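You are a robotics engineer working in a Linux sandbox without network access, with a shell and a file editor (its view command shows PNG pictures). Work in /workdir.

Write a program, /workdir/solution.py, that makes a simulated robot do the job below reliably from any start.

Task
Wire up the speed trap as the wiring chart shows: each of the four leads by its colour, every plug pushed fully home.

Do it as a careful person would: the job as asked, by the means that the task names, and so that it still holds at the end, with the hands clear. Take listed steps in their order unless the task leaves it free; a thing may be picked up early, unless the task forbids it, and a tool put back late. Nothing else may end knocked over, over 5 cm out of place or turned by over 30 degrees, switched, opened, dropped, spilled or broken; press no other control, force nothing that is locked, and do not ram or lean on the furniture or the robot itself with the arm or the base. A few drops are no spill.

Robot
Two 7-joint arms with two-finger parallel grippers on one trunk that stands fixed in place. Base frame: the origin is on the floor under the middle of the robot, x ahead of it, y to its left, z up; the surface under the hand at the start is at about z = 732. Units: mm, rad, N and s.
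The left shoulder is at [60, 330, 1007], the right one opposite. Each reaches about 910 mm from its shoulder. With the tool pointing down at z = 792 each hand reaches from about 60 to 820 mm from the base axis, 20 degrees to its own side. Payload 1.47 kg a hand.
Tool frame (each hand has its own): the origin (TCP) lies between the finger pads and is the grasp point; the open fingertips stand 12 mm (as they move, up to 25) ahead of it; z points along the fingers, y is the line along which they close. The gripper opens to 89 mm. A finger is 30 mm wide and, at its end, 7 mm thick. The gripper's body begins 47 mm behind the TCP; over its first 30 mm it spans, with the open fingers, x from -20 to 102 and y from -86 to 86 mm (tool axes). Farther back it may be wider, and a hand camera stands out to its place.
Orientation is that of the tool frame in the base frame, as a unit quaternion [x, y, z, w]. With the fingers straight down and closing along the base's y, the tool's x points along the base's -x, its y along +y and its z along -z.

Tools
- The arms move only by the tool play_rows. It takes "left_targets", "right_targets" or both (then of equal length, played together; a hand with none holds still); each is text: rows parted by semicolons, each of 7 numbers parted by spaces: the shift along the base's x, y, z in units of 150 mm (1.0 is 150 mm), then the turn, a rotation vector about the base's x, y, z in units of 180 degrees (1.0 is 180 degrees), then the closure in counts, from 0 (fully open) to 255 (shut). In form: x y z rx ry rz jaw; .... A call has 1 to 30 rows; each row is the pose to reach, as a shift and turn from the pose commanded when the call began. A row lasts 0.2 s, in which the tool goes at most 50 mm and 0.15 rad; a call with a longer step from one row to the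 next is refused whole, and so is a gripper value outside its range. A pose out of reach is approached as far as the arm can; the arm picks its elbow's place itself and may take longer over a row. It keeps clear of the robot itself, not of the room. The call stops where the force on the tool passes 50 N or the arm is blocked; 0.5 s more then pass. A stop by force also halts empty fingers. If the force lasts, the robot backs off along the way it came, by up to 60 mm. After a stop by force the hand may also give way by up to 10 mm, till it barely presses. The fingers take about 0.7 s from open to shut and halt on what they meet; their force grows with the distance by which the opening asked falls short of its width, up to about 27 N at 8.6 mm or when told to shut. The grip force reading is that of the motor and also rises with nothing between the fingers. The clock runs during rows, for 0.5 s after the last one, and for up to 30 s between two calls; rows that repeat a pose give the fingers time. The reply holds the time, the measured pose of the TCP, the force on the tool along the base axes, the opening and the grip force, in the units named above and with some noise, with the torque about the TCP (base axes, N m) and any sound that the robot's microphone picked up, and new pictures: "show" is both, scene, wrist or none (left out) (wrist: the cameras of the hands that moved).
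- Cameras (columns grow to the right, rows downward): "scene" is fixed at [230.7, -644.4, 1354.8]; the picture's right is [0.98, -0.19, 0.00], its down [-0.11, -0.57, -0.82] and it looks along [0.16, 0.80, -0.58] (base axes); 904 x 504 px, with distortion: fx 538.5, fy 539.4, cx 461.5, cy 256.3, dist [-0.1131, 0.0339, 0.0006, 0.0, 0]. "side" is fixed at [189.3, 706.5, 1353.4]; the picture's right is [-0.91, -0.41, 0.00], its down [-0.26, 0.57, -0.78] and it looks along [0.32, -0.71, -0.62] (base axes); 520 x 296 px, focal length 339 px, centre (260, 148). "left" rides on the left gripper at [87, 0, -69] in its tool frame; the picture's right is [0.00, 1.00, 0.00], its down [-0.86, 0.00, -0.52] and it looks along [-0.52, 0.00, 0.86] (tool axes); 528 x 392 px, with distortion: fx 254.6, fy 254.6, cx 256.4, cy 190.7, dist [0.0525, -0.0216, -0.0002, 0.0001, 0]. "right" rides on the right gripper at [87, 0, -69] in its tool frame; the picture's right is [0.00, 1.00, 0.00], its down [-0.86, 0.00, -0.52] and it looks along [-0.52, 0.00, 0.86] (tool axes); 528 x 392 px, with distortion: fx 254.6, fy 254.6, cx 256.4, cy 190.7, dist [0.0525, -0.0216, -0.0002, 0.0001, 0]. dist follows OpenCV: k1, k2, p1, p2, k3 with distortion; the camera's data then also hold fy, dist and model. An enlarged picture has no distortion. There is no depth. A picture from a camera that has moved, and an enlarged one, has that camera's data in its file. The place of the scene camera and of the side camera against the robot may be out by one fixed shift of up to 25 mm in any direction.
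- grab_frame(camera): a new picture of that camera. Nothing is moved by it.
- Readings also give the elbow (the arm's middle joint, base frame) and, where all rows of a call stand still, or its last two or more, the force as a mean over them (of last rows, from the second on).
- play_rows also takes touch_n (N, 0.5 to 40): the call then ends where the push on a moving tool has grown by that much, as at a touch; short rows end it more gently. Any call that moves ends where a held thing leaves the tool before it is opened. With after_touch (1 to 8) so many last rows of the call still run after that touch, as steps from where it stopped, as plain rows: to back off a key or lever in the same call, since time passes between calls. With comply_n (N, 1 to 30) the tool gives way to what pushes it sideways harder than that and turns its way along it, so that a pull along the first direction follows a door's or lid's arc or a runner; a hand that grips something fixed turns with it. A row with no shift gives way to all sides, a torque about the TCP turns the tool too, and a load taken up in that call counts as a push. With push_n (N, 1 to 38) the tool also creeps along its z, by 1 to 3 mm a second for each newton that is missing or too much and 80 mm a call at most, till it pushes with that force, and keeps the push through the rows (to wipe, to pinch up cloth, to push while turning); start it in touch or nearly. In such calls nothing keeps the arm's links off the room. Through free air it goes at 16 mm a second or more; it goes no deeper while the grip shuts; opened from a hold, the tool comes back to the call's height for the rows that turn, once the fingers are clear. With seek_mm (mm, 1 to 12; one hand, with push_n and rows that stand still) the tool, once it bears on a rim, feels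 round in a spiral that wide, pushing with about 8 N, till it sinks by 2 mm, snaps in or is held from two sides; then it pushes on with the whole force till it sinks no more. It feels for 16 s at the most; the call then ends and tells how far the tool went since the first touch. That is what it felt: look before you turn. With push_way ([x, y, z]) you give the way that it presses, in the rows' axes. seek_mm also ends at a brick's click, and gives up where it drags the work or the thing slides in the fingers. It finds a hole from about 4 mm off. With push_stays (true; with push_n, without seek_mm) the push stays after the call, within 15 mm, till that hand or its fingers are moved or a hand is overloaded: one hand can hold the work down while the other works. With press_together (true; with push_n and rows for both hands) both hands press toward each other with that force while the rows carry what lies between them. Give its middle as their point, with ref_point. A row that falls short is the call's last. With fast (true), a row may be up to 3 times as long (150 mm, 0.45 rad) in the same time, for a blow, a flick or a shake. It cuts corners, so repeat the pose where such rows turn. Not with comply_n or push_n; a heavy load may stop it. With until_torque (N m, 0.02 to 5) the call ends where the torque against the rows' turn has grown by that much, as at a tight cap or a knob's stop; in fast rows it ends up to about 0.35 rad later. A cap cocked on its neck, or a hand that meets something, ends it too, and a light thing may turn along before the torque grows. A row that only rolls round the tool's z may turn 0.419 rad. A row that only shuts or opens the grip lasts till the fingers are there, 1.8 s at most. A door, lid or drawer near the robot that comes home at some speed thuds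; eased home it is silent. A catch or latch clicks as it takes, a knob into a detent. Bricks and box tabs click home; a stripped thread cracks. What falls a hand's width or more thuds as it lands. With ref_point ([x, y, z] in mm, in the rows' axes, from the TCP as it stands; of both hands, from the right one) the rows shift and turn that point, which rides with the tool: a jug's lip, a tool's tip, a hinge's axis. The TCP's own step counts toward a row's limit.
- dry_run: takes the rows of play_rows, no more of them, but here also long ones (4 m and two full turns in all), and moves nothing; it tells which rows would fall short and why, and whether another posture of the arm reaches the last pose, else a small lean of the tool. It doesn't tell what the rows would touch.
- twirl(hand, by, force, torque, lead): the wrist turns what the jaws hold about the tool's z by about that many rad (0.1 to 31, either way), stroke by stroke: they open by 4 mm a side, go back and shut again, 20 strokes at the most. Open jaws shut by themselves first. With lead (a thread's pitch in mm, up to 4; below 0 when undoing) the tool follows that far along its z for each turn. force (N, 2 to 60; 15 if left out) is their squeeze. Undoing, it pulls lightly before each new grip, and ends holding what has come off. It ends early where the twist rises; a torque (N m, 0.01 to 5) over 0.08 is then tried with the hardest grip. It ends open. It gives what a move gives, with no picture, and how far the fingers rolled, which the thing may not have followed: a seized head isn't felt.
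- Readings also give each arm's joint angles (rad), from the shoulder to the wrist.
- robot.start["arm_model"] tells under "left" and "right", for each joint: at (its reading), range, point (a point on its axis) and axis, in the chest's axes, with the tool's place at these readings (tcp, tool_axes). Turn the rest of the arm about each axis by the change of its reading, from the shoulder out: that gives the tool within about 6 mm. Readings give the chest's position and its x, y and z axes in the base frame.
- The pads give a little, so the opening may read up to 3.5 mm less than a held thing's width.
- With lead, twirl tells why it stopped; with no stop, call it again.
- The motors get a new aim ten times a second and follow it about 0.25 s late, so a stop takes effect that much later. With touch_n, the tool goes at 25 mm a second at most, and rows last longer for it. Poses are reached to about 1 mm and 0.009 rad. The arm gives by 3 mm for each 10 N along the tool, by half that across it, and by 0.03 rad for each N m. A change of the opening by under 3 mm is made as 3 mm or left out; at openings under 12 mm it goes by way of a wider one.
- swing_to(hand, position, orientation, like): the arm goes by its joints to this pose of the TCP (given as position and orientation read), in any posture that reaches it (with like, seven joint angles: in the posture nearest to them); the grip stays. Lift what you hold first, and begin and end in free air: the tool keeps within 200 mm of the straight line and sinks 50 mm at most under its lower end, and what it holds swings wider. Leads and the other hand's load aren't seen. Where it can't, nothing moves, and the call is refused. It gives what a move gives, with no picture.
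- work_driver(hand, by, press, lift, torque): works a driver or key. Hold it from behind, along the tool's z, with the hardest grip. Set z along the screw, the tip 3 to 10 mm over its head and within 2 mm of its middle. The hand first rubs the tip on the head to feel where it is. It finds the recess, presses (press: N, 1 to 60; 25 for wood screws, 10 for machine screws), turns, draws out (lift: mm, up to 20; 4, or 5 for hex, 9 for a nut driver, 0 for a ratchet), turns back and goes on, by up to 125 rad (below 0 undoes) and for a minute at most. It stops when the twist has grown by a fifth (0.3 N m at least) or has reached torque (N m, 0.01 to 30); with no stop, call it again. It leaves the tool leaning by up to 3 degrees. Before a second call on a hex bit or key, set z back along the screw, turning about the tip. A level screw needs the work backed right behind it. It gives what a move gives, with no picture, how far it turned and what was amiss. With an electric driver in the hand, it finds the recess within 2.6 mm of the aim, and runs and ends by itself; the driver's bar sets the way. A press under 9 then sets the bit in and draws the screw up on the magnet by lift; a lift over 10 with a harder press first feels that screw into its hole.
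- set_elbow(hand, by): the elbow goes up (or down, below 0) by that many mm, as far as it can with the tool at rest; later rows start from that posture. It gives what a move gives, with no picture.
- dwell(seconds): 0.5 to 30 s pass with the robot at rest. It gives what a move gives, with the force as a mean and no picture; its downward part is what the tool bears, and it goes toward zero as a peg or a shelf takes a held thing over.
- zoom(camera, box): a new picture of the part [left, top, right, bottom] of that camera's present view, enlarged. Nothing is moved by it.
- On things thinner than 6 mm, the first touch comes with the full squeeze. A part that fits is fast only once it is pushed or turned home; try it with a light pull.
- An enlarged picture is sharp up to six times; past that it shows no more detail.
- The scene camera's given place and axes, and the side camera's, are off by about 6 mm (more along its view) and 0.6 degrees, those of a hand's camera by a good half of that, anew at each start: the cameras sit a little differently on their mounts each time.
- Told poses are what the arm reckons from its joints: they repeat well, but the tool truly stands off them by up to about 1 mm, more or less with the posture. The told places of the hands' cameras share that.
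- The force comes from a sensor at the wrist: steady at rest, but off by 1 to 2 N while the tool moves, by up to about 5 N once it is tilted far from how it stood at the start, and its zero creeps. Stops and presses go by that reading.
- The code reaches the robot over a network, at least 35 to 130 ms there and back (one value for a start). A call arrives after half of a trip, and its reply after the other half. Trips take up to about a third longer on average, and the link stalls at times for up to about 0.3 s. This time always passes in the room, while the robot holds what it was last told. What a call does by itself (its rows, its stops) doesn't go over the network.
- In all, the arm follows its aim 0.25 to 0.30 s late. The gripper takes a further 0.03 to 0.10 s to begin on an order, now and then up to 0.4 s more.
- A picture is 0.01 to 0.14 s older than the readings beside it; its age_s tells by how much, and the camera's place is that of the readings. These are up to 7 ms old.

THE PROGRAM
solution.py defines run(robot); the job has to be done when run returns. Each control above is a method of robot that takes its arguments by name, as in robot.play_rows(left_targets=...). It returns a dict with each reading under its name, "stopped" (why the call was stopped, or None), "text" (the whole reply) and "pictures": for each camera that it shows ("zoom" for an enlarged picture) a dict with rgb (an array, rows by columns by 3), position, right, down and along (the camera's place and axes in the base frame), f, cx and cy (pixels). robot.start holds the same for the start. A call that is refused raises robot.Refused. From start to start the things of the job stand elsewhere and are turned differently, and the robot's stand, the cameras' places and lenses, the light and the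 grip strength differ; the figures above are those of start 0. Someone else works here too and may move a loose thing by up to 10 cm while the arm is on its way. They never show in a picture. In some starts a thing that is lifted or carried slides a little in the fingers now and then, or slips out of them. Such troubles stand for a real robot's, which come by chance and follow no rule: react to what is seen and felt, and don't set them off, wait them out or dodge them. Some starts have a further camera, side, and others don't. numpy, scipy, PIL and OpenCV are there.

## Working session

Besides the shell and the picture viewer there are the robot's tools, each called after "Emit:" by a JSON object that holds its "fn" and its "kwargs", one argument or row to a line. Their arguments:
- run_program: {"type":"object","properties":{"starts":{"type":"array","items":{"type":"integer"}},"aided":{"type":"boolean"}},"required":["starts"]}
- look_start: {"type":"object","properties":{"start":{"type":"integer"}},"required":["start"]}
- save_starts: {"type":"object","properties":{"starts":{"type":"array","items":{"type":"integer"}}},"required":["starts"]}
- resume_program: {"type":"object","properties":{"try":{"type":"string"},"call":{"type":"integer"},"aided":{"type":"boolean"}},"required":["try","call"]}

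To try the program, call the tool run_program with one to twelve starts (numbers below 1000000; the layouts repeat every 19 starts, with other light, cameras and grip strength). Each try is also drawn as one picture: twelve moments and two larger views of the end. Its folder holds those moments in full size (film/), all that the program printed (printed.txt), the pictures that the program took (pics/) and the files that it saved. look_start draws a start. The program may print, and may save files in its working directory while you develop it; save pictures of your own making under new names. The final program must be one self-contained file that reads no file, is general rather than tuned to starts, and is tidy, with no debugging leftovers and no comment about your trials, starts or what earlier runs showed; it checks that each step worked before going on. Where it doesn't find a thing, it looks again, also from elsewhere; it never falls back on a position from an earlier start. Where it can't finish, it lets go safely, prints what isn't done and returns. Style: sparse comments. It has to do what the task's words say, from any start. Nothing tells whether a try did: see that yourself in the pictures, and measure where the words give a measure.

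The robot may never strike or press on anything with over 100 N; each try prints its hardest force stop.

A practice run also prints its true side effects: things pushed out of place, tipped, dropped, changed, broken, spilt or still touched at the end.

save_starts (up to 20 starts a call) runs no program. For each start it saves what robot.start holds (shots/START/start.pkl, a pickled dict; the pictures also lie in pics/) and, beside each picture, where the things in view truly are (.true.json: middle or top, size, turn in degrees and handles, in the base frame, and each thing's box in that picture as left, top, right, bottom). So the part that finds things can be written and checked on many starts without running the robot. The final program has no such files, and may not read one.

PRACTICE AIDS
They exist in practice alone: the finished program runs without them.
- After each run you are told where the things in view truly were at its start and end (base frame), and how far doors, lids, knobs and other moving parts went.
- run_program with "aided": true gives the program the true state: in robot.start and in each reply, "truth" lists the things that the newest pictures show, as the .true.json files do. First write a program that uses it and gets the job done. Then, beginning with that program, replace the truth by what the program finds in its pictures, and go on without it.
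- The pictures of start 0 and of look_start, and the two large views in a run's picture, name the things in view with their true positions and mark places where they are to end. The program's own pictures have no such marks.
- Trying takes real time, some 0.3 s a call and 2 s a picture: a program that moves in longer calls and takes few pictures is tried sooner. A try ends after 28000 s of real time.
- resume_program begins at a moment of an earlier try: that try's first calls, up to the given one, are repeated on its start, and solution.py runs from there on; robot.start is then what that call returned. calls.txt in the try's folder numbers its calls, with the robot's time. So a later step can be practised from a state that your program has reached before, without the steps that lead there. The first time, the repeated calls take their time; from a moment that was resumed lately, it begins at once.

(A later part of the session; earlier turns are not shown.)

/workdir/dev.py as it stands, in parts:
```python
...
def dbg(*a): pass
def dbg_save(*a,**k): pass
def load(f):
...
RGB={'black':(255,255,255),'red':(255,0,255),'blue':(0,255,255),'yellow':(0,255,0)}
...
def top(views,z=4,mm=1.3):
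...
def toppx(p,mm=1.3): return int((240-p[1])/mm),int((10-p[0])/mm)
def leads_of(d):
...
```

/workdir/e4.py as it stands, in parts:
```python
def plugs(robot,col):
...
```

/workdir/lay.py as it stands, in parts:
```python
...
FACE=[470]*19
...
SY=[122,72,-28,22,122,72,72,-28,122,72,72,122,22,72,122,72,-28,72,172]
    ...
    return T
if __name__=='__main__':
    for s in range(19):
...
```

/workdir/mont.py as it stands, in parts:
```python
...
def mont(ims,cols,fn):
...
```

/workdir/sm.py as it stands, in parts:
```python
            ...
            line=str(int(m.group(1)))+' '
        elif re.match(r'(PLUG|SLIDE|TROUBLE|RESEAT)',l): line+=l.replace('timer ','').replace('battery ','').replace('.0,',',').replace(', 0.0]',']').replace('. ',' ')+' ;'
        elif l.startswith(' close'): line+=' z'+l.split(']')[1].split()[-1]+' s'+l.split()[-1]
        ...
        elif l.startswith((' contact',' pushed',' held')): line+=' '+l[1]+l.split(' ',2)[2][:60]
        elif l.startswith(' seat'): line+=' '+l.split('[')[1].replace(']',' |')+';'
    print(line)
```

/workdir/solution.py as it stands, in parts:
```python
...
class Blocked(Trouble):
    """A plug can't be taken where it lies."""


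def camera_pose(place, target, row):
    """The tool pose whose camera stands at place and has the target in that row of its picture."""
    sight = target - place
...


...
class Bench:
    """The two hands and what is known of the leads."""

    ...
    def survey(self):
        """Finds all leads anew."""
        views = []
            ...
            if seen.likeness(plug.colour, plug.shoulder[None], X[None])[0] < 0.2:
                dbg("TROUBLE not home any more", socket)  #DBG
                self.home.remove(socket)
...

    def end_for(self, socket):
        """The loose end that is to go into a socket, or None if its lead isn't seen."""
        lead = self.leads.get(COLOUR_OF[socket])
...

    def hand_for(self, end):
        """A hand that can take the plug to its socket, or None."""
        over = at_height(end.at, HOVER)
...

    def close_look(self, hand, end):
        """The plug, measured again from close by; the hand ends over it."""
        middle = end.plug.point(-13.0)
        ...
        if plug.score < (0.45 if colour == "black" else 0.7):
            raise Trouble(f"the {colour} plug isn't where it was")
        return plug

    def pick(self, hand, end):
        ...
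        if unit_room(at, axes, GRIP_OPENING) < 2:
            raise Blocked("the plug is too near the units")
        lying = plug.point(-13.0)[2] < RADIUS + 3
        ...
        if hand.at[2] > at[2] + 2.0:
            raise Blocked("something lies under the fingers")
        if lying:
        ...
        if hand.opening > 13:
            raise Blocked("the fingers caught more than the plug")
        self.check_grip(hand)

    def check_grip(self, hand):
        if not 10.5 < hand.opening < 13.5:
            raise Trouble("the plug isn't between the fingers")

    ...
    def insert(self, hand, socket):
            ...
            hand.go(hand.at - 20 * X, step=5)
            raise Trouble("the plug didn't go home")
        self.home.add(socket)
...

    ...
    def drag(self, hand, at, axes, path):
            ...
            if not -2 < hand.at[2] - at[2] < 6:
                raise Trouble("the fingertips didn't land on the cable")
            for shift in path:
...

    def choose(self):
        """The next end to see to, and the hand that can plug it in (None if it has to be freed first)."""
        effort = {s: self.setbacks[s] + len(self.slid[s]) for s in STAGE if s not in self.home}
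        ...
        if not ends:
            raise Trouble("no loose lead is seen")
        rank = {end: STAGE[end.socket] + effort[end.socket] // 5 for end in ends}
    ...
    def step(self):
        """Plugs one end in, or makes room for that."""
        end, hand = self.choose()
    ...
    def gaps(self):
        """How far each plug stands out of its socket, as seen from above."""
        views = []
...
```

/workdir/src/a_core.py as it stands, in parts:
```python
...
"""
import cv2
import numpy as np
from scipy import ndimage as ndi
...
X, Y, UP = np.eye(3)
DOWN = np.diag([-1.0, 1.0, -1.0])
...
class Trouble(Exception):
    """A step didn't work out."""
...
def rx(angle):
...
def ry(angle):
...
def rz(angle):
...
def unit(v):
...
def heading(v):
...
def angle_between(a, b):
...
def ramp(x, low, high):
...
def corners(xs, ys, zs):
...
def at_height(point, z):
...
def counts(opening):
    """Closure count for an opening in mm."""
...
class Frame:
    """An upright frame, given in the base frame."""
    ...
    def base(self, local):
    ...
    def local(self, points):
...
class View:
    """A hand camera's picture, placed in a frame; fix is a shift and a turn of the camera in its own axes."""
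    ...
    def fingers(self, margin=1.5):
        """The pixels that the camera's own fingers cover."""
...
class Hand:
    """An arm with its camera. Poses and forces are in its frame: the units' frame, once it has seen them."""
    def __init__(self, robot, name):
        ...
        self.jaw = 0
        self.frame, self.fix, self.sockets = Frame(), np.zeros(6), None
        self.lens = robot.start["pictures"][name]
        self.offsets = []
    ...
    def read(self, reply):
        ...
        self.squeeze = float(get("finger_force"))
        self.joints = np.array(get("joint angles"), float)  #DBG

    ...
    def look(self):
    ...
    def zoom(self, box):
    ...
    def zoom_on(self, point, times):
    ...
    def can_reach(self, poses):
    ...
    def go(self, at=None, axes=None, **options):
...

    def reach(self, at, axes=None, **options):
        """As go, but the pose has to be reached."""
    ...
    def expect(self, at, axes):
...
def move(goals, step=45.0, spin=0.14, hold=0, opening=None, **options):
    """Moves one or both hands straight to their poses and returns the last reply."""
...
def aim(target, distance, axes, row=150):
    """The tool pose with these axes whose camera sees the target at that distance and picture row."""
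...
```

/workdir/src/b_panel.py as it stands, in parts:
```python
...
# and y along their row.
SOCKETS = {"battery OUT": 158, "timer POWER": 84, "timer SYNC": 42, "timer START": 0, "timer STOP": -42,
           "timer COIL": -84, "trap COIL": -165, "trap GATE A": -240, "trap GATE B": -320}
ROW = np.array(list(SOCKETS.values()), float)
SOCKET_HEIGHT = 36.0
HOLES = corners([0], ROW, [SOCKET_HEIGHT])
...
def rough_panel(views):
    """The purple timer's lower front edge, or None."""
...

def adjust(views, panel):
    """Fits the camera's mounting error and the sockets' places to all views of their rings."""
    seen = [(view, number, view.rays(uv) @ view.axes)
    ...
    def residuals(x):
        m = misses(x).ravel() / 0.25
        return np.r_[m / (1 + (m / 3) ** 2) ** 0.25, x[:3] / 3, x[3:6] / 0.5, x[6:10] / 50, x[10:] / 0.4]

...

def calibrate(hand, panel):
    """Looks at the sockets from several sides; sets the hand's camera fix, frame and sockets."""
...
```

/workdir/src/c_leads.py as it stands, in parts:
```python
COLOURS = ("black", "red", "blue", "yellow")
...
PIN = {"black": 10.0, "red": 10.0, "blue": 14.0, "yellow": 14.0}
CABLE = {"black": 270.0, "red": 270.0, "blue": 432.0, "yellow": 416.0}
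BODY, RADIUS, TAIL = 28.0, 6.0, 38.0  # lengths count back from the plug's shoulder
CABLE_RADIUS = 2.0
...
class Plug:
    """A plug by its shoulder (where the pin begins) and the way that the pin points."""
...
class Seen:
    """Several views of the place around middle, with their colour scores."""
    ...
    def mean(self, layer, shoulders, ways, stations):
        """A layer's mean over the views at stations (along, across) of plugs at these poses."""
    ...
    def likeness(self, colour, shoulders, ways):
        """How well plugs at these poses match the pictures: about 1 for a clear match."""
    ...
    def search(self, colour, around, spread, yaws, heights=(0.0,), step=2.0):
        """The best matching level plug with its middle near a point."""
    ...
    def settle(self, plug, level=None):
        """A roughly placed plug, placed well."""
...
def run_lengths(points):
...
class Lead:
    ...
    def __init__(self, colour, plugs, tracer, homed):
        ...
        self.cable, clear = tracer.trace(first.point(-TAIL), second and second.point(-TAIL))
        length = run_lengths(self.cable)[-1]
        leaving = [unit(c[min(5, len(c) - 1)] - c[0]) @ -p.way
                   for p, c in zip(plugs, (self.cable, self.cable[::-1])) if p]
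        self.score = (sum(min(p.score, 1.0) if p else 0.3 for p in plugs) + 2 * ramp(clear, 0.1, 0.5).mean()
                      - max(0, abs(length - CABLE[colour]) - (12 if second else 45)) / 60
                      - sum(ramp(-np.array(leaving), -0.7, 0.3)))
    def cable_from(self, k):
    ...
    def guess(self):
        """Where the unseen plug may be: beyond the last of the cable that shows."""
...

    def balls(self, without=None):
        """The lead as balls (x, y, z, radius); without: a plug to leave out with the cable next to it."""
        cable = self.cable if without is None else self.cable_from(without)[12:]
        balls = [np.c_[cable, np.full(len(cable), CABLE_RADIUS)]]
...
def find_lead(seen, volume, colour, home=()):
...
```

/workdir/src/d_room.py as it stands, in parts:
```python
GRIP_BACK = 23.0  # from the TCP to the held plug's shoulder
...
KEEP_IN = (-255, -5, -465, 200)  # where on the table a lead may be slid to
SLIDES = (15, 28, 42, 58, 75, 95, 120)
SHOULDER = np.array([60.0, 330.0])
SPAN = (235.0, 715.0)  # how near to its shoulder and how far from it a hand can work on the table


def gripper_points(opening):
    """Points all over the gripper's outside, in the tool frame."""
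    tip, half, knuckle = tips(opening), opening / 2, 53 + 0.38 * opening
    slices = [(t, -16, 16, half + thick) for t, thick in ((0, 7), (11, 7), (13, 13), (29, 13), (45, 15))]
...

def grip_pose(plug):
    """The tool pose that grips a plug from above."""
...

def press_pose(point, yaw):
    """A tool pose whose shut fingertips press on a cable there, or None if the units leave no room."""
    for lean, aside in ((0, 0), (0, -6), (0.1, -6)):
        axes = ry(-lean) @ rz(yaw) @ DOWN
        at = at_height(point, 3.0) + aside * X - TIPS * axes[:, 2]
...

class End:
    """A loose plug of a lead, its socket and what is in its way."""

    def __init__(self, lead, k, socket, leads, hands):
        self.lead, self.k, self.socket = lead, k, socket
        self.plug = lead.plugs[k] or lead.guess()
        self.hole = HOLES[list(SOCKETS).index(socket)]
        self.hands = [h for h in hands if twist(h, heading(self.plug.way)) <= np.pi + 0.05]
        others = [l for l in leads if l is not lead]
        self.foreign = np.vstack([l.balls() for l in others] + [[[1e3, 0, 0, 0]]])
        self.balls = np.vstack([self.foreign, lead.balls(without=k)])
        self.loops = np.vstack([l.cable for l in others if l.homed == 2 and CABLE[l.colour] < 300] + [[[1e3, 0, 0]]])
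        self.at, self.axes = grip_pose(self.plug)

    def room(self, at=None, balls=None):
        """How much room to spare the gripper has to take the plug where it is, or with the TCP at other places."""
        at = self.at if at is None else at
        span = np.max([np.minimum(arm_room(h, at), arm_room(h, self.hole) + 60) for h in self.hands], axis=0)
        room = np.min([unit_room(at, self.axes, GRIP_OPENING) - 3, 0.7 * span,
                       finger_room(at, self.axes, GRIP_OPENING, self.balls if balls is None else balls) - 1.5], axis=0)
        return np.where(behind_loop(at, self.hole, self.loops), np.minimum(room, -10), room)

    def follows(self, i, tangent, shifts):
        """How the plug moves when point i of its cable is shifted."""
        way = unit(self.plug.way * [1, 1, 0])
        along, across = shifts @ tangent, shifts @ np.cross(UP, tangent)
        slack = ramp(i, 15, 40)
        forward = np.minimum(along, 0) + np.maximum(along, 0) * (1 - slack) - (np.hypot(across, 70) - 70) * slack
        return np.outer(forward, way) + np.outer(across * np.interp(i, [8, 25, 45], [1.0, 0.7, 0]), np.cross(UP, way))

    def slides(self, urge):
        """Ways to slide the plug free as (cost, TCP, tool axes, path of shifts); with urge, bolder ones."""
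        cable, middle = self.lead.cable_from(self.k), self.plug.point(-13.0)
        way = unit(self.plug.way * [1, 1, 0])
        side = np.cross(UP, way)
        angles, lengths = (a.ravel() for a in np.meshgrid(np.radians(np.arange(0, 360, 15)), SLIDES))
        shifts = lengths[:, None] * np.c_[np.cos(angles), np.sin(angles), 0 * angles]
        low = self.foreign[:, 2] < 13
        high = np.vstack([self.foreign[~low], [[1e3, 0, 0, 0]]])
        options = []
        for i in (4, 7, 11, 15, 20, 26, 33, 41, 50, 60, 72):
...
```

View /workdir/v/a.png

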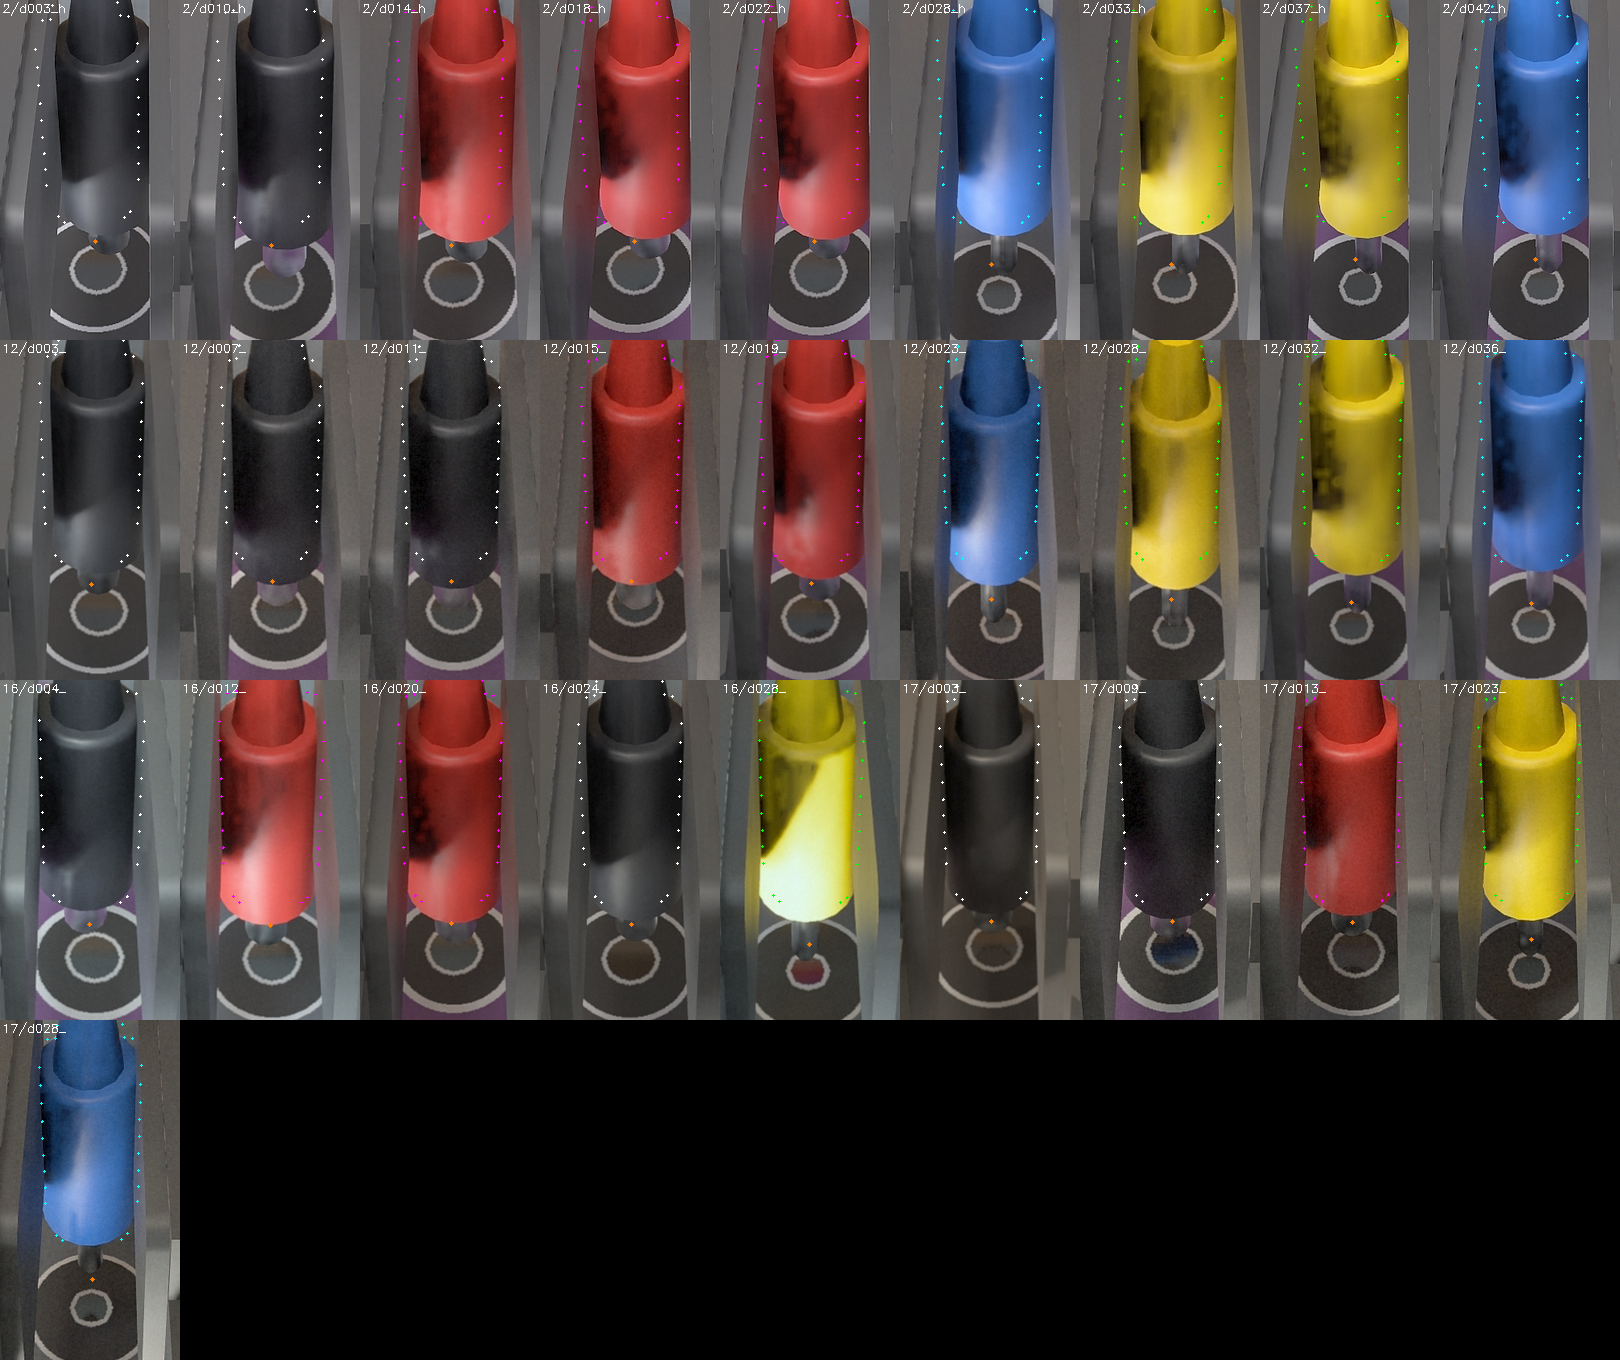

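```bash
cd /workdir && python3 - <<'E'
p='src/a_core.py'; s=open(p).read()
s=s.replace('''import cv2
''','''from collections import namedtuple

import cv2
''',1)
s=s.replace('''np.array(get("joint angles"), float)  #DBG''','''np.array(get("joint angles"), float)''')
s=s.replace('''        self.frame, self.fix, self.sockets = Frame(), np.zeros(6), None
''','''        self.frame, self.fix, self.sockets, self.socket_views = Frame(), np.zeros(6), None, []
''')
s=s.replace('''    def reach(self, at''','''    def swing(self, at, axes, like):
        """Goes to a pose by the joints, into the posture nearest to like."""
        turned = Rotation.from_matrix(self.frame.axes @ axes).as_quat()
        self.read(self.robot.swing_to(hand=self.name, position=self.frame.base(at).tolist(),
                                      orientation=turned.tolist(), like=list(like)))
        dbg("    swing", self.name, self.joints)  #DBG

    def reach(self, at''')
open(p,'w').write(s)

p='src/b_panel.py'; s=open(p).read()
s=s.replace('''def adjust(views, panel):
    """Fits the camera's mounting error and the sockets' places to all views of their rings."""''','''def adjust(views, panel, floor=None):
    """Fits the camera's mounting error and the sockets' places to all views of their rings.

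    floor is the table's height, if the hand has felt it.
    """''')
s=s.replace('''        return np.r_[m / (1 + (m / 3) ** 2) ** 0.25, x[:3] / 3, x[3:6] / 0.5, x[6:10] / 50, x[10:] / 0.4]''','''        felt = 0 if floor is None else (panel.origin[2] + x[8] - floor) / 0.15
        return np.r_[m / (1 + (m / 3) ** 2) ** 0.25, x[:3] / [3, 3, 5], x[3:6] / 0.5, x[6:10] / 50, x[10:] / 0.4, felt]''')
a=s.index('def calibrate')
s=s[:a]+'''def fit_hand(hand, panel, fix=np.zeros(6), floor=None):
    """Sets the hand's camera fix, frame and sockets from its views of the sockets; tells whether they sufficed."""
    result = adjust([View(picture, fix=fix) for picture in hand.socket_views], panel, floor)
    if result:
        hand.fix, hand.frame, sockets = result
        hand.sockets = dict(zip(SOCKETS, hand.frame.local(sockets)))
    return bool(result)


def calibrate(hand, panel):
    """Looks at the sockets from several sides, and from further ones if need be."""
    s = hand.side
    middle = 40 if s > 0 else -170
    looks = [(0, 230, 0, 0.6), (70 * s, 190, 0, 0.8), (-70 * s, 200, 0.55 * s, 0.55), (-140 * s, 210, 0, 0.6),
             (0, 230, 0, 0.15), (40 * s, 200, -0.4 * s, 0.55)]
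    spare = [(-60, 190, 0, 0.9), (60, 190, 0.3 * s, 0.9), (0, 260, -0.2 * s, 0.9), (-100 * s, 190, 0.3 * s, 0.7)]
    for batch in (looks, spare):
        for along, distance, yaw, tilt in batch:
            hand.go(*aim(panel.base([0, middle + along, SOCKET_HEIGHT]), distance,
                         rz(panel.yaw + yaw) @ ry(-tilt) @ DOWN), hold=2, opening=89)
            hand.socket_views.append(hand.look().picture)
        if fit_hand(hand, panel):
            return
    raise Trouble(f"the {hand.name} camera doesn't find the sockets")
'''
open(p,'w').write(s)

p='src/c_leads.py'; s=open(p).read()
s=s.replace('''        length = run_lengths(self.cable)[-1]
''','''        surplus = run_lengths(self.cable)[-1] - CABLE[colour]
        if second:
            surplus = max(surplus, -45)  # a trace skips the loop where a cable crosses itself
''')
s=s.replace("abs(length - CABLE[colour]) -","abs(surplus) -")
s=s.replace('''    def balls(self, without=None):
        """The lead as balls (x, y, z, radius); without: a plug to leave out with the cable next to it."""
        cable = self.cable if without is None else self.cable_from(without)[12:]''','''    def balls(self, without=None, skip=12):
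        """The lead as balls (x, y, z, radius); without: a plug to leave out with so many cable points."""
        cable = self.cable if without is None else self.cable_from(without)[skip:]''')
open(p,'w').write(s)

p='src/d_room.py'; s=open(p).read()
s=s.replace('''SLIDES = (15, 28, 42, 58, 75, 95, 120)
''','''SHIFTS = np.array([length * rz(angle)[:, 0] for length in (15, 28, 42, 58, 75, 95, 120)
                   for angle in np.radians(np.arange(0, 360, 15))])
LENGTHS = np.linalg.norm(SHIFTS, axis=1)
NOTHING = np.array([[1e3, 0, 0, 0]])
''')
s=s.replace("SPAN = (235.0","SPAN = (230.0")
s=s.replace('''

def gripper_points''','''
# A way to move a plug to a better place: lifted, or (with no opening) slid under the shut fingertips.
Shift = namedtuple("Shift", "cost hand at axes opening path")


def gripper_points''')
a=s.index('def grip_pose'); b=s.index('def press_pose')
s=s[:a]+'''def along_line(hand, way, least):
    """The upright tool axes that lie along a line, with the hand's twist at least that."""
    return rz(hand.side * ((hand.side * heading(way) - least) % np.pi + least)) @ DOWN


def grip_pose(plug, pitch=0.0):
    """The tool pose that grips a plug from above."""
    axes = rz(heading(plug.way)) @ ry(-pitch) @ DOWN
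    return plug.point(-13.0) + axes @ [GRIP_BACK - 13, 0, -GRIP_DEPTH], axes


'''+s[b:]
s=s.replace('''def press_pose(point, yaw):''','''def press_pose(point, upright):''').replace("axes = ry(-lean) @ rz(yaw) @ DOWN","axes = ry(-lean) @ upright")
a=s.index('class End:')
s=s[:a]+'''class End:
    """A loose plug of a lead, its socket and what is in its way."""

    def __init__(self, lead, k, socket, leads, hands):
        self.lead, self.socket, self.hands = lead, socket, hands
        self.seen = lead.plugs[k] is not None
        self.plug = lead.plugs[k] or lead.guess()
        self.cable = lead.cable_from(k)
        self.hole = HOLES[list(SOCKETS).index(socket)]
        self.at, self.axes = grip_pose(self.plug)
        self.way, self.side = -self.axes[:, 0], self.axes[:, 1]
        self.takers = [h for h in hands if twist(h, heading(self.way)) <= np.pi + 0.05]
        others = [other for other in leads if other is not lead]
        self.near = np.vstack([other.balls() for other in others] + [lead.balls(k), NOTHING])
        self.balls = np.vstack([other.balls() for other in others] + [lead.balls(k, 45), NOTHING])
        self.loops = np.vstack([other.cable for other in others if other.homed == 2 and CABLE[other.colour] < 300]
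                               + [NOTHING[:, :3]])
        offset = self.balls[:, :3] - self.plug.shoulder
        crossing = (abs(offset @ self.way + 20) < 32) & (abs(offset @ self.side) < 3 + self.balls[:, 3])
        above = self.balls[:, 2] - self.plug.point(-13.0)[2]
        self.under, self.over, self.arch = (ndi.maximum_filter1d(crossing & (low < above) & (above <= high), 21)
                                            for low, high in ((-99, 1), (1, 12), (12, 99)))

    def rooms(self, at, balls):
        """The room to spare for taking the plug with the TCP there: to units, reach, other leads and loops."""
        span = np.max([np.minimum(arm_room(h, at), arm_room(h, self.hole) + 60) for h in self.takers], axis=0)
        return np.array([unit_room(at, self.axes, GRIP_OPENING) - 3, 0.7 * span,
                         finger_room(at, self.axes, GRIP_OPENING, balls) - 1.5,
                         np.where(behind_loop(at, self.hole, self.loops), -10, 99)])

    def ready(self):
        return self.seen and self.rooms(self.at, self.near).min() > 0

    def folds(self):
        """Whether plugging this end in first would fold the lead back over itself."""
        inward = np.sign(self.cable[-1, 1] - self.cable[0, 1])
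        return not self.lead.homed and inward * (self.hole[1] - self.at[1]) > 150

    def tangent(self, i):
        return unit((self.cable[i - 3] - self.cable[i + 3]) * [1, 1, 0])

    def outlook(self, moved, lifted, urge, cleared=False):
        """The cost of the plug's place after each of these moves; with urge, bolder moves are cheaper."""
        balls = np.tile(self.balls, (len(moved), 1, 1))
        balls[:, self.over, :3] += np.outer(moved @ self.side, self.side)[:, None]
        if not lifted:
            balls[:, self.under & ~self.over, :3] += moved[:, None]
        balls[..., 3] -= 50 * cleared
        middles = self.plug.point(-13.0) + moved
        return (3 * np.maximum(12 - self.rooms(self.at + moved, balls), 0).sum(0)
                + 1e3 * ~inside_bounds(middles + 24 * self.way) + 0.25 * np.maximum(-190 - middles[:, 0], 0)
                + 0.04 * urge * np.linalg.norm(middles[:, :2] - [-130, self.hole[1]], axis=1)
                + np.maximum(12 * min(urge, 4) - np.linalg.norm(moved, axis=1), 0))

    def tether(self, i, tangent):
        """The shifts of cable point i that neither tug at a homed plug nor push the lead off the table."""
        places, far, along = self.cable[i] + SHIFTS, self.cable[-1], SHIFTS @ tangent
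        if self.lead.homed:
            free = np.linalg.norm(places - far, axis=1) < CABLE[self.lead.colour] - 3 * i - 20
        else:
            free = inside_bounds(far + np.outer(0.7 * np.minimum(along, 0) - 45, tangent)) | (along > -8)
        return free & inside_bounds(places)

    def lifts(self, urge):
        """Ways to take the plug, or the cable near it, and lay it down elsewhere."""
        outlook = self.outlook(SHIFTS, True, urge) + 0.08 * LENGTHS + 12 * self.arch.any()
        holds = [(self.plug.point(-back), self.way, 0, GRIP_OPENING, 4 + 0.2 * abs(back - 15))
                 for back in (-4.0, 4.0, 13.0, 23.0, 32.0) if self.seen]
        holds += [(self.cable[i], self.tangent(i), i, 14.0, 7 + 0.3 * i) for i in (5, 9, 14, 20) if i < len(self.cable) - 4]
        tall = self.balls[(self.balls[:, 2] > 5.5) | (self.balls[:, 3] != CABLE_RADIUS)]
        for point, tangent, i, opening, cost in holds:
            at = at_height(point, max(point[2], RADIUS) + GRIP_DEPTH)
            places = at_height(at, RADIUS + GRIP_DEPTH) + SHIFTS
            for hand in self.hands:
                axes = along_line(hand, tangent, -0.35)
                free = finger_room(at, axes, opening, self.balls)
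                perched = i == 0 and finger_room(at, axes, opening, tall) > 1
                if unit_room(at, axes, opening) < 3 or arm_room(hand, at) < 0 or not (free > 1 or perched):
                    continue
                fine = (self.tether(i, tangent) & (unit_room(places, axes, opening) > 4) & (arm_room(hand, places) > 0)
                        & (finger_room(places, axes, opening, self.balls) > 2))
                costs = outlook + cost + 1e3 * ~fine + (2 * max(4 - free, 0) if free > 1 else 22)
                n = costs.argmin()
                yield Shift(costs[n], hand, at, axes, opening, [places[n] - at])

    def slides(self, urge):
        """Ways to press on the cable with shut fingertips and slide the plug along."""
        low = self.balls[:, 2] < 13
        high = np.vstack([self.balls[~low], NOTHING])
        for i in (4, 7, 11, 15, 20, 26, 33, 41, 50, 60, 72):
            if i > len(self.cable) - 5 or self.cable[i, 2] > 24:
                continue
            tangent = self.tangent(i)
            along, across = SHIFTS @ tangent, SHIFTS @ np.cross(UP, tangent)
            slack = ramp(i, 15, 40)
            forward = np.minimum(along, 0) + np.maximum(along, 0) * (1 - slack) - (np.hypot(across, 70) - 70) * slack
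            sideways = across * np.interp(i, [8, 25, 45], [1.0, 0.7, 0])
            moved = np.outer(forward, self.way) + np.outer(sideways, self.side)

            # What the plug sweeps sideways is shoved on a little further and left there.
            swept = self.plug.point(-13.0) + moved[:, None] * np.linspace(0.15, 1, 8)[:, None]
            offset = self.balls[:, :3] - swept[:, :, None]
            shoved = ((abs(offset @ self.way + 6) < 24) & (abs(offset @ self.side) < 6 + self.balls[:, 3])).any(1)
            movable = low & ~self.under & ~self.over
            shoved &= movable & (abs(sideways) > 10)[:, None]
            costs = (self.outlook(moved, False, urge, ndi.maximum_filter1d(shoved, 13, axis=1) & movable)
                     + 0.12 * LENGTHS + 0.15 * i + 0.1 * np.maximum(along, 0) + 20 * shoved.any(1)
                     + 1e3 * ~self.tether(i, tangent))
            for hand in self.hands:
                for extra, line in ((0, X), (2, np.cross(UP, tangent)), (5, tangent)):
                    pose = press_pose(self.cable[i], along_line(hand, line, -0.8))
                    if pose is None or finger_room(*pose, 0, high) < 1:
                        continue
                    at, axes = pose
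                    extra += 4 * np.clip(3 - finger_room(at, axes, 0, self.balls), 0, 8)
                    for n in np.argsort(costs)[:12]:
                        path = [SHIFTS[n] + 25 * np.sign(sideways[n]) * self.side] * int(shoved[n].any()) + [SHIFTS[n]]
                        places = at + np.vstack([np.outer(np.linspace(0, 1, 12), p) for p in path])
                        if (inside_bounds(places[11]) and arm_room(hand, places).min() > 0
                                and unit_room(places, axes, 0).min() > 3 and finger_room(places, axes, 0, high).min() > -3):
                            yield Shift(costs[n] + extra, hand, at, axes, 0, path)
                            break
'''
open(p,'w').write(s)
E
cat > src/e_bench.py <<'E'


WIRING = {"black": ("battery OUT", "timer POWER"), "red": ("timer COIL", "trap COIL"),
          "yellow": ("timer START", "trap GATE A"), "blue": ("timer STOP", "trap GATE B")}
COLOUR_OF = {socket: colour for colour, pair in WIRING.items() for socket in pair}
# From the short loops outward, so that few plugs end up under a finished lead.
STAGE = {"battery OUT": 0, "timer POWER": 0, "trap COIL": 1, "timer COIL": 1,
         "trap GATE A": 2, "trap GATE B": 2, "timer STOP": 3, "timer START": 3}
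HOVER = 165.0  # TCP height at which the fingers clear the units
CARRY = 85.0
HELD = np.array([GRIP_BACK, 0, -GRIP_DEPTH])  # from the TCP to the shoulder of a plug held toward its socket
PARKED = (0.2, -0.77, -0.43, 2.47, -0.3, 1.4, -2.8)  # joint angles with the elbow up and room to turn either way


class Blocked(Trouble):
    """A plug can't be taken where it lies."""


def camera_pose(place, target, row):
    """The tool pose whose camera stands at place and has the target in that row of its picture."""
    sight = target - place
    axes = (rx(np.arctan2(sight[1], np.hypot(sight[0], sight[2])))
            @ ry(0.544 + np.arctan((row - 191) / 255) - np.arctan2(sight[0], -sight[2])) @ DOWN)
    return aim(target, np.linalg.norm(sight), axes, row)


def in_socket(socket):
    return Plug(COLOUR_OF[socket], [0, SOCKETS[socket], SOCKET_HEIGHT], X, 1.0)


def pin_showing(seen, socket):
    """How far a plug stands out of its socket, by the step at the back of its body; None if there is no plug."""
    plug = in_socket(socket)
    stations = np.array([(-BODY + s, y) for s in (1.2, 3, -1.2, -3) for y in (-5, 5)]
                        + [(-BODY + s, y) for s in (4, 9) for y in (-4.8, 4.8, -7.3, 7.3)])
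    weights = np.r_[[1 / 4] * 4, [-1 / 4] * 4, [1 / 4, 1 / 4, -1 / 4, -1 / 4] * 2]
    out, aside = (a.ravel() for a in np.meshgrid(np.arange(-2, 15, 0.25), np.arange(-3.5, 3.6, 0.5)))
    shoulders = plug.shoulder + np.c_[-out, aside, 0 * out]
    scores = seen.mean(plug.colour, shoulders, np.tile(X, (len(out), 1)), stations) @ weights
    edge = scores > 0.97 * scores.max()
    dbg("  seat", socket, [round(out[edge].mean(), 1), round(aside[edge].mean(), 1)], round(scores.max(), 2)) if edge.any() else 0  #DBG
    return out[edge].mean() if scores.max() > 0.3 else None


class Bench:
    """The two hands and what is known of the leads."""

    def __init__(self, robot):
        self.robot = robot
        self.hands = [Hand(robot, "left"), Hand(robot, "right")]
        self.leads = {}
        self.home = set()
        self.blocked = set()
        self.setbacks = dict.fromkeys(STAGE, 0)
        self.shifted = {socket: [] for socket in STAGE}
        self.put_back = None

    def park(self, *hands):
        """Takes hands up and aside, and undoes the drift of their elbows."""
        poses = {h: (h.frame.local([320, h.side * 440, 1020]), h.frame.axes.T @ rz(0.4 * h.side) @ DOWN)
                 for h in hands or self.hands}
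        away = {h: pose for h, pose in poses.items() if np.linalg.norm(pose[0] - h.at) > 10}
        if away:
            move(away)
        for hand, pose in poses.items():
            if abs(hand.joints - PARKED).max() > 0.5:
                hand.swing(*pose, PARKED)

    def approach(self, hand, at, axes, opening):
        while angle_between(axes, hand.axes) > 2.4:
            hand.go(axes=rz(1.5 * hand.side) @ hand.axes)
        hand.reach(at, axes, hold=1, opening=opening)

    def find_units(self):
        rough = rough_panel([View(h.lens) for h in self.hands])
        for hand, other in (self.hands, self.hands[::-1]):
            self.park(other)
            calibrate(hand, rough)
        self.survey()
        for hand in self.hands:
            self.park()
            self.feel_table(hand)

    def feel_table(self, hand):
        """Touches the table where it is bare, to tie the camera's heights to the fingertips."""
        places = corners(np.arange(-220, -70, 10), np.arange(-330, 160, 10), [TIPS])
        balls = np.vstack([lead.balls() for lead in self.leads.values()] + [NOTHING])
        room = np.min([finger_room(places, DOWN, GRIP_OPENING, balls), arm_room(hand, places)], axis=0)
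        at = places[np.argmax(np.minimum(room, 25) - 0.01 * abs(places[:, 1] + 80 - 110 * hand.side))]
        self.approach(hand, at + 80 * UP, DOWN, GRIP_OPENING)
        hand.reach(at + 14 * UP, DOWN, step=25, hold=1)
        touched = hand.go(at - 8 * UP, DOWN, step=2, touch_n=2.5)["stopped"]
        floor = hand.frame.base(hand.at)[2] - TIPS - 0.2
        dbg("FELT", hand.name, np.round(at), round(hand.at[2] - TIPS, 1), round(floor, 1))  #DBG
        hand.go(at + 175 * UP)
        if touched and abs(floor - hand.frame.origin[2]) < 6:
            fit_hand(hand, hand.frame, hand.fix, floor)

    def survey(self):
        """Finds all leads anew."""
        views = []
        for back, aside in ((290, 10), (150, 90), (60, -20)):
            goals = {}
            for hand in self.hands:
                y = -150 + hand.side * 150
                goals[hand] = camera_pose(np.array([-back, y + hand.side * aside, 345]), np.array([-140, y, 0]), 120)
            move(goals, hold=2, opening=89)
            views += [hand.zoom([76, 0, 436, 270]) for hand in self.hands]
        dbg_save("survey", views=dbg_views(views), home=self.home, frames=[vars(h.frame) for h in self.hands])  #DBG
        seen = Seen(views, np.array([-140, -150, 0]))
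        for socket in list(self.home):
            plug = in_socket(socket)
            if seen.likeness(plug.colour, plug.shoulder[None], X[None])[0] < 0.15:
                dbg("TROUBLE not home any more", socket)  #DBG
                self.home.remove(socket)
        volume = seen.volume()
        leads = {c: find_lead(seen, volume[..., k], c, [in_socket(s) for s in WIRING[c] if s in self.home])
                 for k, c in enumerate(COLOURS)}
        self.leads = {c: lead for c, lead in leads.items() if lead}
        dbg_leads(self, seen)  #DBG

    def end_for(self, socket):
        """The loose end that is to go into a socket, or None if its lead isn't seen."""
        lead = self.leads.get(COLOUR_OF[socket])
        if lead is None:
            return None
        side = 1 if WIRING[lead.colour][0] == socket else -1
        k = 1 if lead.homed else int(side * (lead.cable[-1, 1] - lead.cable[0, 1]) > 0)
        return End(lead, k, socket, self.leads.values(), self.hands)

    def hand_for(self, end):
        """A hand that can take the plug to its socket, or None."""
        over = at_height(end.at, HOVER)
        for hand in sorted(end.takers, key=lambda h: -twist(h, heading(end.way))):
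            halfway = rz(hand.side * twist(hand, heading(end.way)) / 2) @ DOWN
            poses = [(over, halfway), (over, end.axes), (end.at, end.axes), (end.hole - HELD, DOWN)]
            if arm_room(hand, end.at) > 0 and hand.can_reach(poses):
                return hand
        return None

    def close_look(self, hand, end):
        """The plug, measured again from close by; the hand ends over it."""
        middle = end.plug.point(-13.0)
        side = end.side * (1 if end.side[:2] @ (np.array([-120, -100]) - middle[:2]) > 0 else -1)
        self.approach(hand, at_height(end.at, HOVER) + 75 * side, end.axes, GRIP_OPENING)
        views = [hand.zoom_on(middle, 3.5)]
        hand.reach(at_height(end.at, max(CARRY, end.at[2] + 45)), end.axes, hold=2)
        views.append(hand.zoom_on(middle, 3))
        dbg_save("close", views=dbg_views(views), plug=vars(end.plug))  #DBG
        seen = Seen(views, middle)
        colour = end.plug.colour
        plug = seen.search(colour, middle, 4, heading(end.way) + np.radians(np.arange(-9, 10, 3)), step=1)
        plug = seen.settle(plug, level=RADIUS if middle[2] < 9 else None)
        dbg("  close", np.round(plug.point(-13.0) - middle, 1), np.round(plug.point(-13.0), 1), np.round(plug.way, 2), round(plug.score, 2))  #DBG
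        if plug.score < (0.45 if colour == "black" else 0.7):
            raise Trouble(f"the {colour} plug isn't where it was")
        return plug

    def grasp(self, hand, at, axes, slack):
        """Comes down to a grip, no more than slack short of it, and shuts the fingers."""
        lying = at[2] < TIPS + 3.5
        hand.reach(at + 14 * UP, axes, step=25, hold=1)
        hand.go(at_height(at, TIPS - 3) if lying else at, axes, step=2, touch_n=2.5)
        dbg("  touch", round(hand.at[2] - TIPS, 1), np.round(hand.at - at, 1))  #DBG
        if hand.at[2] > max(at[2], TIPS + 0.5) + slack:
            raise Blocked("something lies under the fingers")
        if lying:
            hand.go(hand.at + 0.5 * UP)
        self.put_back = hand.at, hand.axes
        hand.go(hold=3, opening=0)

    def pick(self, hand, end):
        plug = self.close_look(hand, end)
        pitch = np.arcsin(plug.way[2])
        at, axes = grip_pose(plug, pitch if abs(pitch) > 0.13 else 0.0)
        if unit_room(at, axes, GRIP_OPENING) < 2:
            raise Blocked("the plug is too near the units")
        self.grasp(hand, at, axes, 2.0)
        if hand.opening > 13:
            raise Blocked("the fingers caught more than the plug")
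        self.check_grip(hand)

    def check_grip(self, hand):
        if not 10.5 < hand.opening < 13.5:
            raise Trouble("the plug isn't between the fingers")

    def carry(self, hand, at, axes, step=20, hold=0):
        hand.go(at, axes, step=step, spin=0.1, hold=hold)
        self.check_grip(hand)
        hand.expect(at, axes)

    def push(self, hand, seated, force, **options):
        """Presses the held plug toward its socket; tells whether it snapped in."""
        reply = hand.go(hand.at + (hand.axes @ DOWN - np.eye(3)) @ HELD, DOWN, hold=9, push_n=force,
                        push_way=hand.frame.axes[:, 0].tolist(), **options)
        dbg("  pushed", np.round(hand.at - seated, 1), round(angle_between(hand.axes, DOWN), 2), "snap" if "snap" in reply["text"].replace("snaps", "") else "")  #DBG
        return any("snap" in line for line in reply["text"].splitlines() if line.startswith("heard"))

    def insert(self, hand, socket):
        colour = COLOUR_OF[socket]
        seated = hand.sockets[socket] - HELD
        before = seated - (PIN[colour] + 6) * X
        self.carry(hand, at_height(hand.at, CARRY), hand.axes)
        self.carry(hand, at_height(before - 15 * X, CARRY), DOWN)
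        self.carry(hand, before, DOWN, step=10, hold=2)
        view = hand.zoom_on(before + HELD - 6 * X, 4)  #DBG
        dbg_save("held", views=dbg_views([view]), pose=(hand.at, hand.axes), colour=colour)  #DBG
        hand.go(seated + X, DOWN, step=1.5, touch_n=3)
        dbg("  contact", np.round(hand.at - seated, 1))  #DBG
        if not (self.push(hand, seated, 10, seek_mm=4) or self.push(hand, seated, 19) or self.push(hand, seated, 26)):
            hand.go(at_height([before[0], hand.at[1]], hand.at[2]), step=4)
            raise Trouble("the plug didn't go home")
        self.home.add(socket)
        hand.go(hold=2, opening=GRIP_OPENING)
        hand.go(hand.at + 30 * UP - X, step=10)

    def let_go(self, hand):
        """Lays down what the hand holds, and lifts the hand clear."""
        if hand.jaw == counts(0) and hand.opening > 0.8:
            at, axes = self.put_back
            if np.linalg.norm(hand.at - at) > 10:
                hand.go(at_height(hand.at, CARRY), step=20)
                hand.go(at_height(at, CARRY), axes, step=20, spin=0.1)
                hand.go(at + 25 * UP, axes, step=20)
                hand.go(at, axes, step=3, touch_n=3)
            hand.go(hold=2, opening=max(hand.opening + 8, 14))
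            hand.go(hand.at + 25 * UP, step=12)
        hand.go(at_height(hand.at, max(hand.at[2], 200)), step=30)

    def plug_in(self, hand, end):
        try:
            self.pick(hand, end)
            self.insert(hand, end.socket)
        finally:
            self.let_go(hand)

    def free(self, end):
        """Moves a plug to a place where it can be gripped."""
        tried = self.shifted[end.socket]
        urge = self.setbacks[end.socket] + max(len(tried) - 1, 0)

        def cost(new):
            alike = [old for old in tried[-3:] if bool(old.opening) == bool(new.opening)]
            return new.cost + sum(5 + 12 * (np.linalg.norm(old.at - new.at) < 12) for old in alike)

        for shift in sorted([*end.lifts(urge), *end.slides(urge)], key=cost)[:12]:
            places = [at_height(shift.at, HOVER), shift.at] + [shift.at + step for step in shift.path]
            if shift.cost < 1e3 and shift.hand.can_reach([(place, shift.axes) for place in places]):
                dbg("LIFT" if shift.opening else "SLIDE", end.socket, shift.hand.name, round(shift.cost), shift.opening, np.round(shift.at), np.round(shift.path).tolist())  #DBG
                tried.append(shift)
                self.blocked.discard(end.socket)
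                self.approach(shift.hand, places[0], shift.axes, shift.opening)
                return self.lift(shift) if shift.opening else self.drag(shift)
        raise Trouble(f"there is no way to free the {end.plug.colour} plug")

    def lift(self, shift):
        hand = shift.hand
        try:
            self.grasp(hand, shift.at, shift.axes, 4.5)
            dbg("  held", hand.opening, 0)  #DBG
            if not 0.8 < hand.opening < shift.opening - 6.5:
                raise Trouble("the fingers didn't close on the lead")
            self.put_back = shift.at + shift.path[0], shift.axes
        finally:
            self.let_go(hand)

    def drag(self, shift):
        hand, at, axes = shift.hand, shift.at, shift.axes
        try:
            hand.reach(at + 22 * UP, axes, step=30, hold=1)
            hand.go(at - 6 * UP, axes, step=2.5, touch_n=2.5)
            dbg("  touch", round(hand.at[2] - at[2], 1))  #DBG
            if hand.at[2] > at[2] + 6:
                raise Trouble("the fingertips didn't land on the cable")
            for step in shift.path:
                hand.go(at_height(at + step, hand.at[2]), axes, step=5, push_n=4, hold=1)
        finally:
            hand.go(hand.at + 25 * UP, step=12)
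            hand.go(at_height(hand.at, 200))

    def choose(self):
        """The next end to see to, and the hand that can plug it in (None if it has to be freed first)."""
        effort = {s: self.setbacks[s] + len(self.shifted[s]) for s in STAGE if s not in self.home}
        ends = [end for end in map(self.end_for, effort) if end]
        if not ends:
            raise Trouble("no loose lead is seen")
        rank = {end: STAGE[end.socket] + effort[end.socket] // 5 + 0.5 * end.folds() for end in ends}
        ends = sorted((e for e in ends if rank[e] == min(rank.values())), key=lambda e: effort[e.socket])
        for end in ends:
            dbg("  room", end.socket, np.round(end.rooms(end.at, end.near)), end.socket in self.blocked)  #DBG
            if end.ready() and end.socket not in self.blocked:
                hand = self.hand_for(end)
                if hand:
                    return end, hand
                self.setbacks[end.socket] += 1
        return ends[0], None

    def step(self):
        """Plugs one end in, or makes room for that."""
        self.park()
        end, hand = self.choose()
        try:
            if hand:
                dbg("PLUG", end.socket, hand.name)  #DBG
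                self.plug_in(hand, end)
            else:
                self.free(end)
        except Trouble as trouble:
            self.setbacks[end.socket] += 1
            if hand and (isinstance(trouble, Blocked) or self.setbacks[end.socket] % 2 == 0):
                self.blocked.add(end.socket)
            raise

    def gaps(self):
        """How far each plug stands out of its socket, as seen from above."""
        gaps = {}
        for hand, groups in zip(self.hands, (((158, 84), (0, -42)), ((-240, -320), (-84, -165)))):
            self.park()
            for group in groups:
                hand.reach(np.array([45, np.mean(group), 185]), DOWN, hold=2, opening=89)
                for socket in (s for s in STAGE if SOCKETS[s] in group):
                    back = in_socket(socket).point(-BODY)
                    view = hand.zoom_on(back, 4)
                    dbg_save("seat", views=dbg_views([view]), socket=socket)  #DBG
                    gaps[socket] = pin_showing(Seen([view], back), socket)
        self.park()
        return gaps


def run(robot):
    bench = Bench(robot)
    bench.find_units()
    for _ in range(28):
        if len(bench.home) == len(STAGE):
            break
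        bench.survey()
        try:
            bench.step()
        except Trouble as trouble:
            dbg("TROUBLE", trouble)  #DBG
            pass
    bench.gaps()
    print(sorted(set(STAGE) - bench.home))
E
python3 - <<'E'
import re
s=open('/workdir/sm.py').read()
s=s.replace("(PLUG|SLIDE|TROUBLE|RESEAT)","(PLUG|SLIDE|LIFT|TROUBLE|RESEAT|FELT)").replace("l.split('[')[1].replace(']',' |')+';'","l.split('[')[1].replace(']',' |').replace('(','').replace(')','')+';'")
open('/workdir/sm.py','w').write(s)
E
cat > t5.py <<'E'
# python3 t5.py run:survey[,survey] ...   -> leads and best shifts for the open sockets of the first stage
exec(open('dev.py').read())
from multiprocessing import Pool
import lay
class H: 
    def __init__(s,side,frame): s.side,s.frame,s.name=side,frame,'lr'[side<0]
def one(job):
    run,n=job; s=int(run.split('start')[1])%19
    d=load(f'runs/{run}/d{n:03d}_survey.pkl'); seen,V,L=leads_of(d); im=top(d['views']).copy()
    F=Frame([lay.FACE[s],lay.SY[s],732])
    b=Bench.__new__(Bench); b.leads={c:l for c,l in L.items() if l}; b.hands=[H(1,F),H(-1,F)]; out=f'{run[4:]}:{n} '
    for c,l in b.leads.items():
        for p in l.cable[::2]: cv2.circle(im,toppx(p),0,RGB[c],-1)
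        for p in l.plugs[l.homed:]:
            if p: cv2.circle(im,toppx(p.shoulder),3,RGB[c],1)
            else: out+=f'{c} None; '
    todo=[x for x in STAGE if x not in d['home']]
    for sock in [x for x in todo if STAGE[x]<=STAGE[todo[0]]+int(os.environ.get('MORE',0))]:
        e=b.end_for(sock)
        if e and not e.ready():
            t=time.time(); o=sorted([*e.lifts(0),*e.slides(0)],key=lambda o:o.cost); out+=f'{sock} {np.round(e.rooms(e.at,e.near))} '
            if o:
                o=o[0]; out+=f'({o.hand.name} {o.opening} c{o.cost:.0f} {time.time()-t:.1f}s) '; p=o.at
                cv2.circle(im,toppx(o.at),4,RGB[e.plug.colour],-1 if o.opening else 1)
                for sh in o.path: cv2.arrowedLine(im,toppx(p),toppx(o.at+sh),RGB[e.plug.colour],1); p=o.at+sh
            else: out+='(none) '
    cv2.putText(im,f'{run[9:]}:{n}',(520,215),0,.5,(255,255,255),1)
    print(out,flush=True); return im
import os
if __name__=='__main__':
    cv2.setNumThreads(1)
    jobs=[(a.split(':')[0],int(n)) for a in sys.argv[1:] for n in a.split(':')[1].split(',')]
    with Pool(2) as p: ims=p.map(one,jobs)
    mont(ims,3,'v/a.png')
E
./mk.sh; python3 t5.py 012_start9:6,8,24 012_start17:5,15,18,32,34 012_start16:1,6,7,9 012_start2:5,6 012_start18:33
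```

```text
start9:24 timer POWER [32. 99. -0. 99.] (l 20.0 c6 1.0s) 
start9:6 timer POWER [15. 97. -5. 99.] (l 20.0 c21 0.9s) 
start17:5 timer POWER [-16.  97.  -9.  99.] (l 14.0 c21 0.8s) 
start9:8 timer POWER [45. 97. -8. 99.] (l 20.0 c34 0.8s) 
start17:15 timer COIL [-11. 144.  -7.  99.] (l 14.0 c18 0.7s) 
start17:32 red None; timer COIL [ 19. 169.  -5.  99.] (l 14.0 c32 0.7s) 
start17:18 timer COIL [129. 116.  -6.  99.] (l 14.0 c18 0.9s) 
start17:34 timer COIL [ 48. 155.  -6.  99.] (r 14.0 c16 0.6s) 
start16:7 battery OUT [-11. 139.   7.  99.] (r 20.0 c7 0.1s) 
start16:1 battery OUT [-23. 128.  22.  99.] (l 0 c8 0.7s) timer POWER [20. 95. -3. 99.] (l 0 c7 0.9s) 
start16:6 battery OUT [ -7. 143.  10.  99.] (l 0 c6 0.3s) 
start16:9 blue None; battery OUT [-14. 139.  12.  99.] (l 0 c39 0.3s) 
start18:33 timer START [174. -38.  32.  99.] (r 0 c10 1.1s) 
start2:5 timer POWER [ 29. 122.  -5.  99.] (l 20.0 c63 1.3s) 
start2:6 timer POWER [ 81. 101.  -4.  99.] (l 20.0 c31 1.0s) 
```

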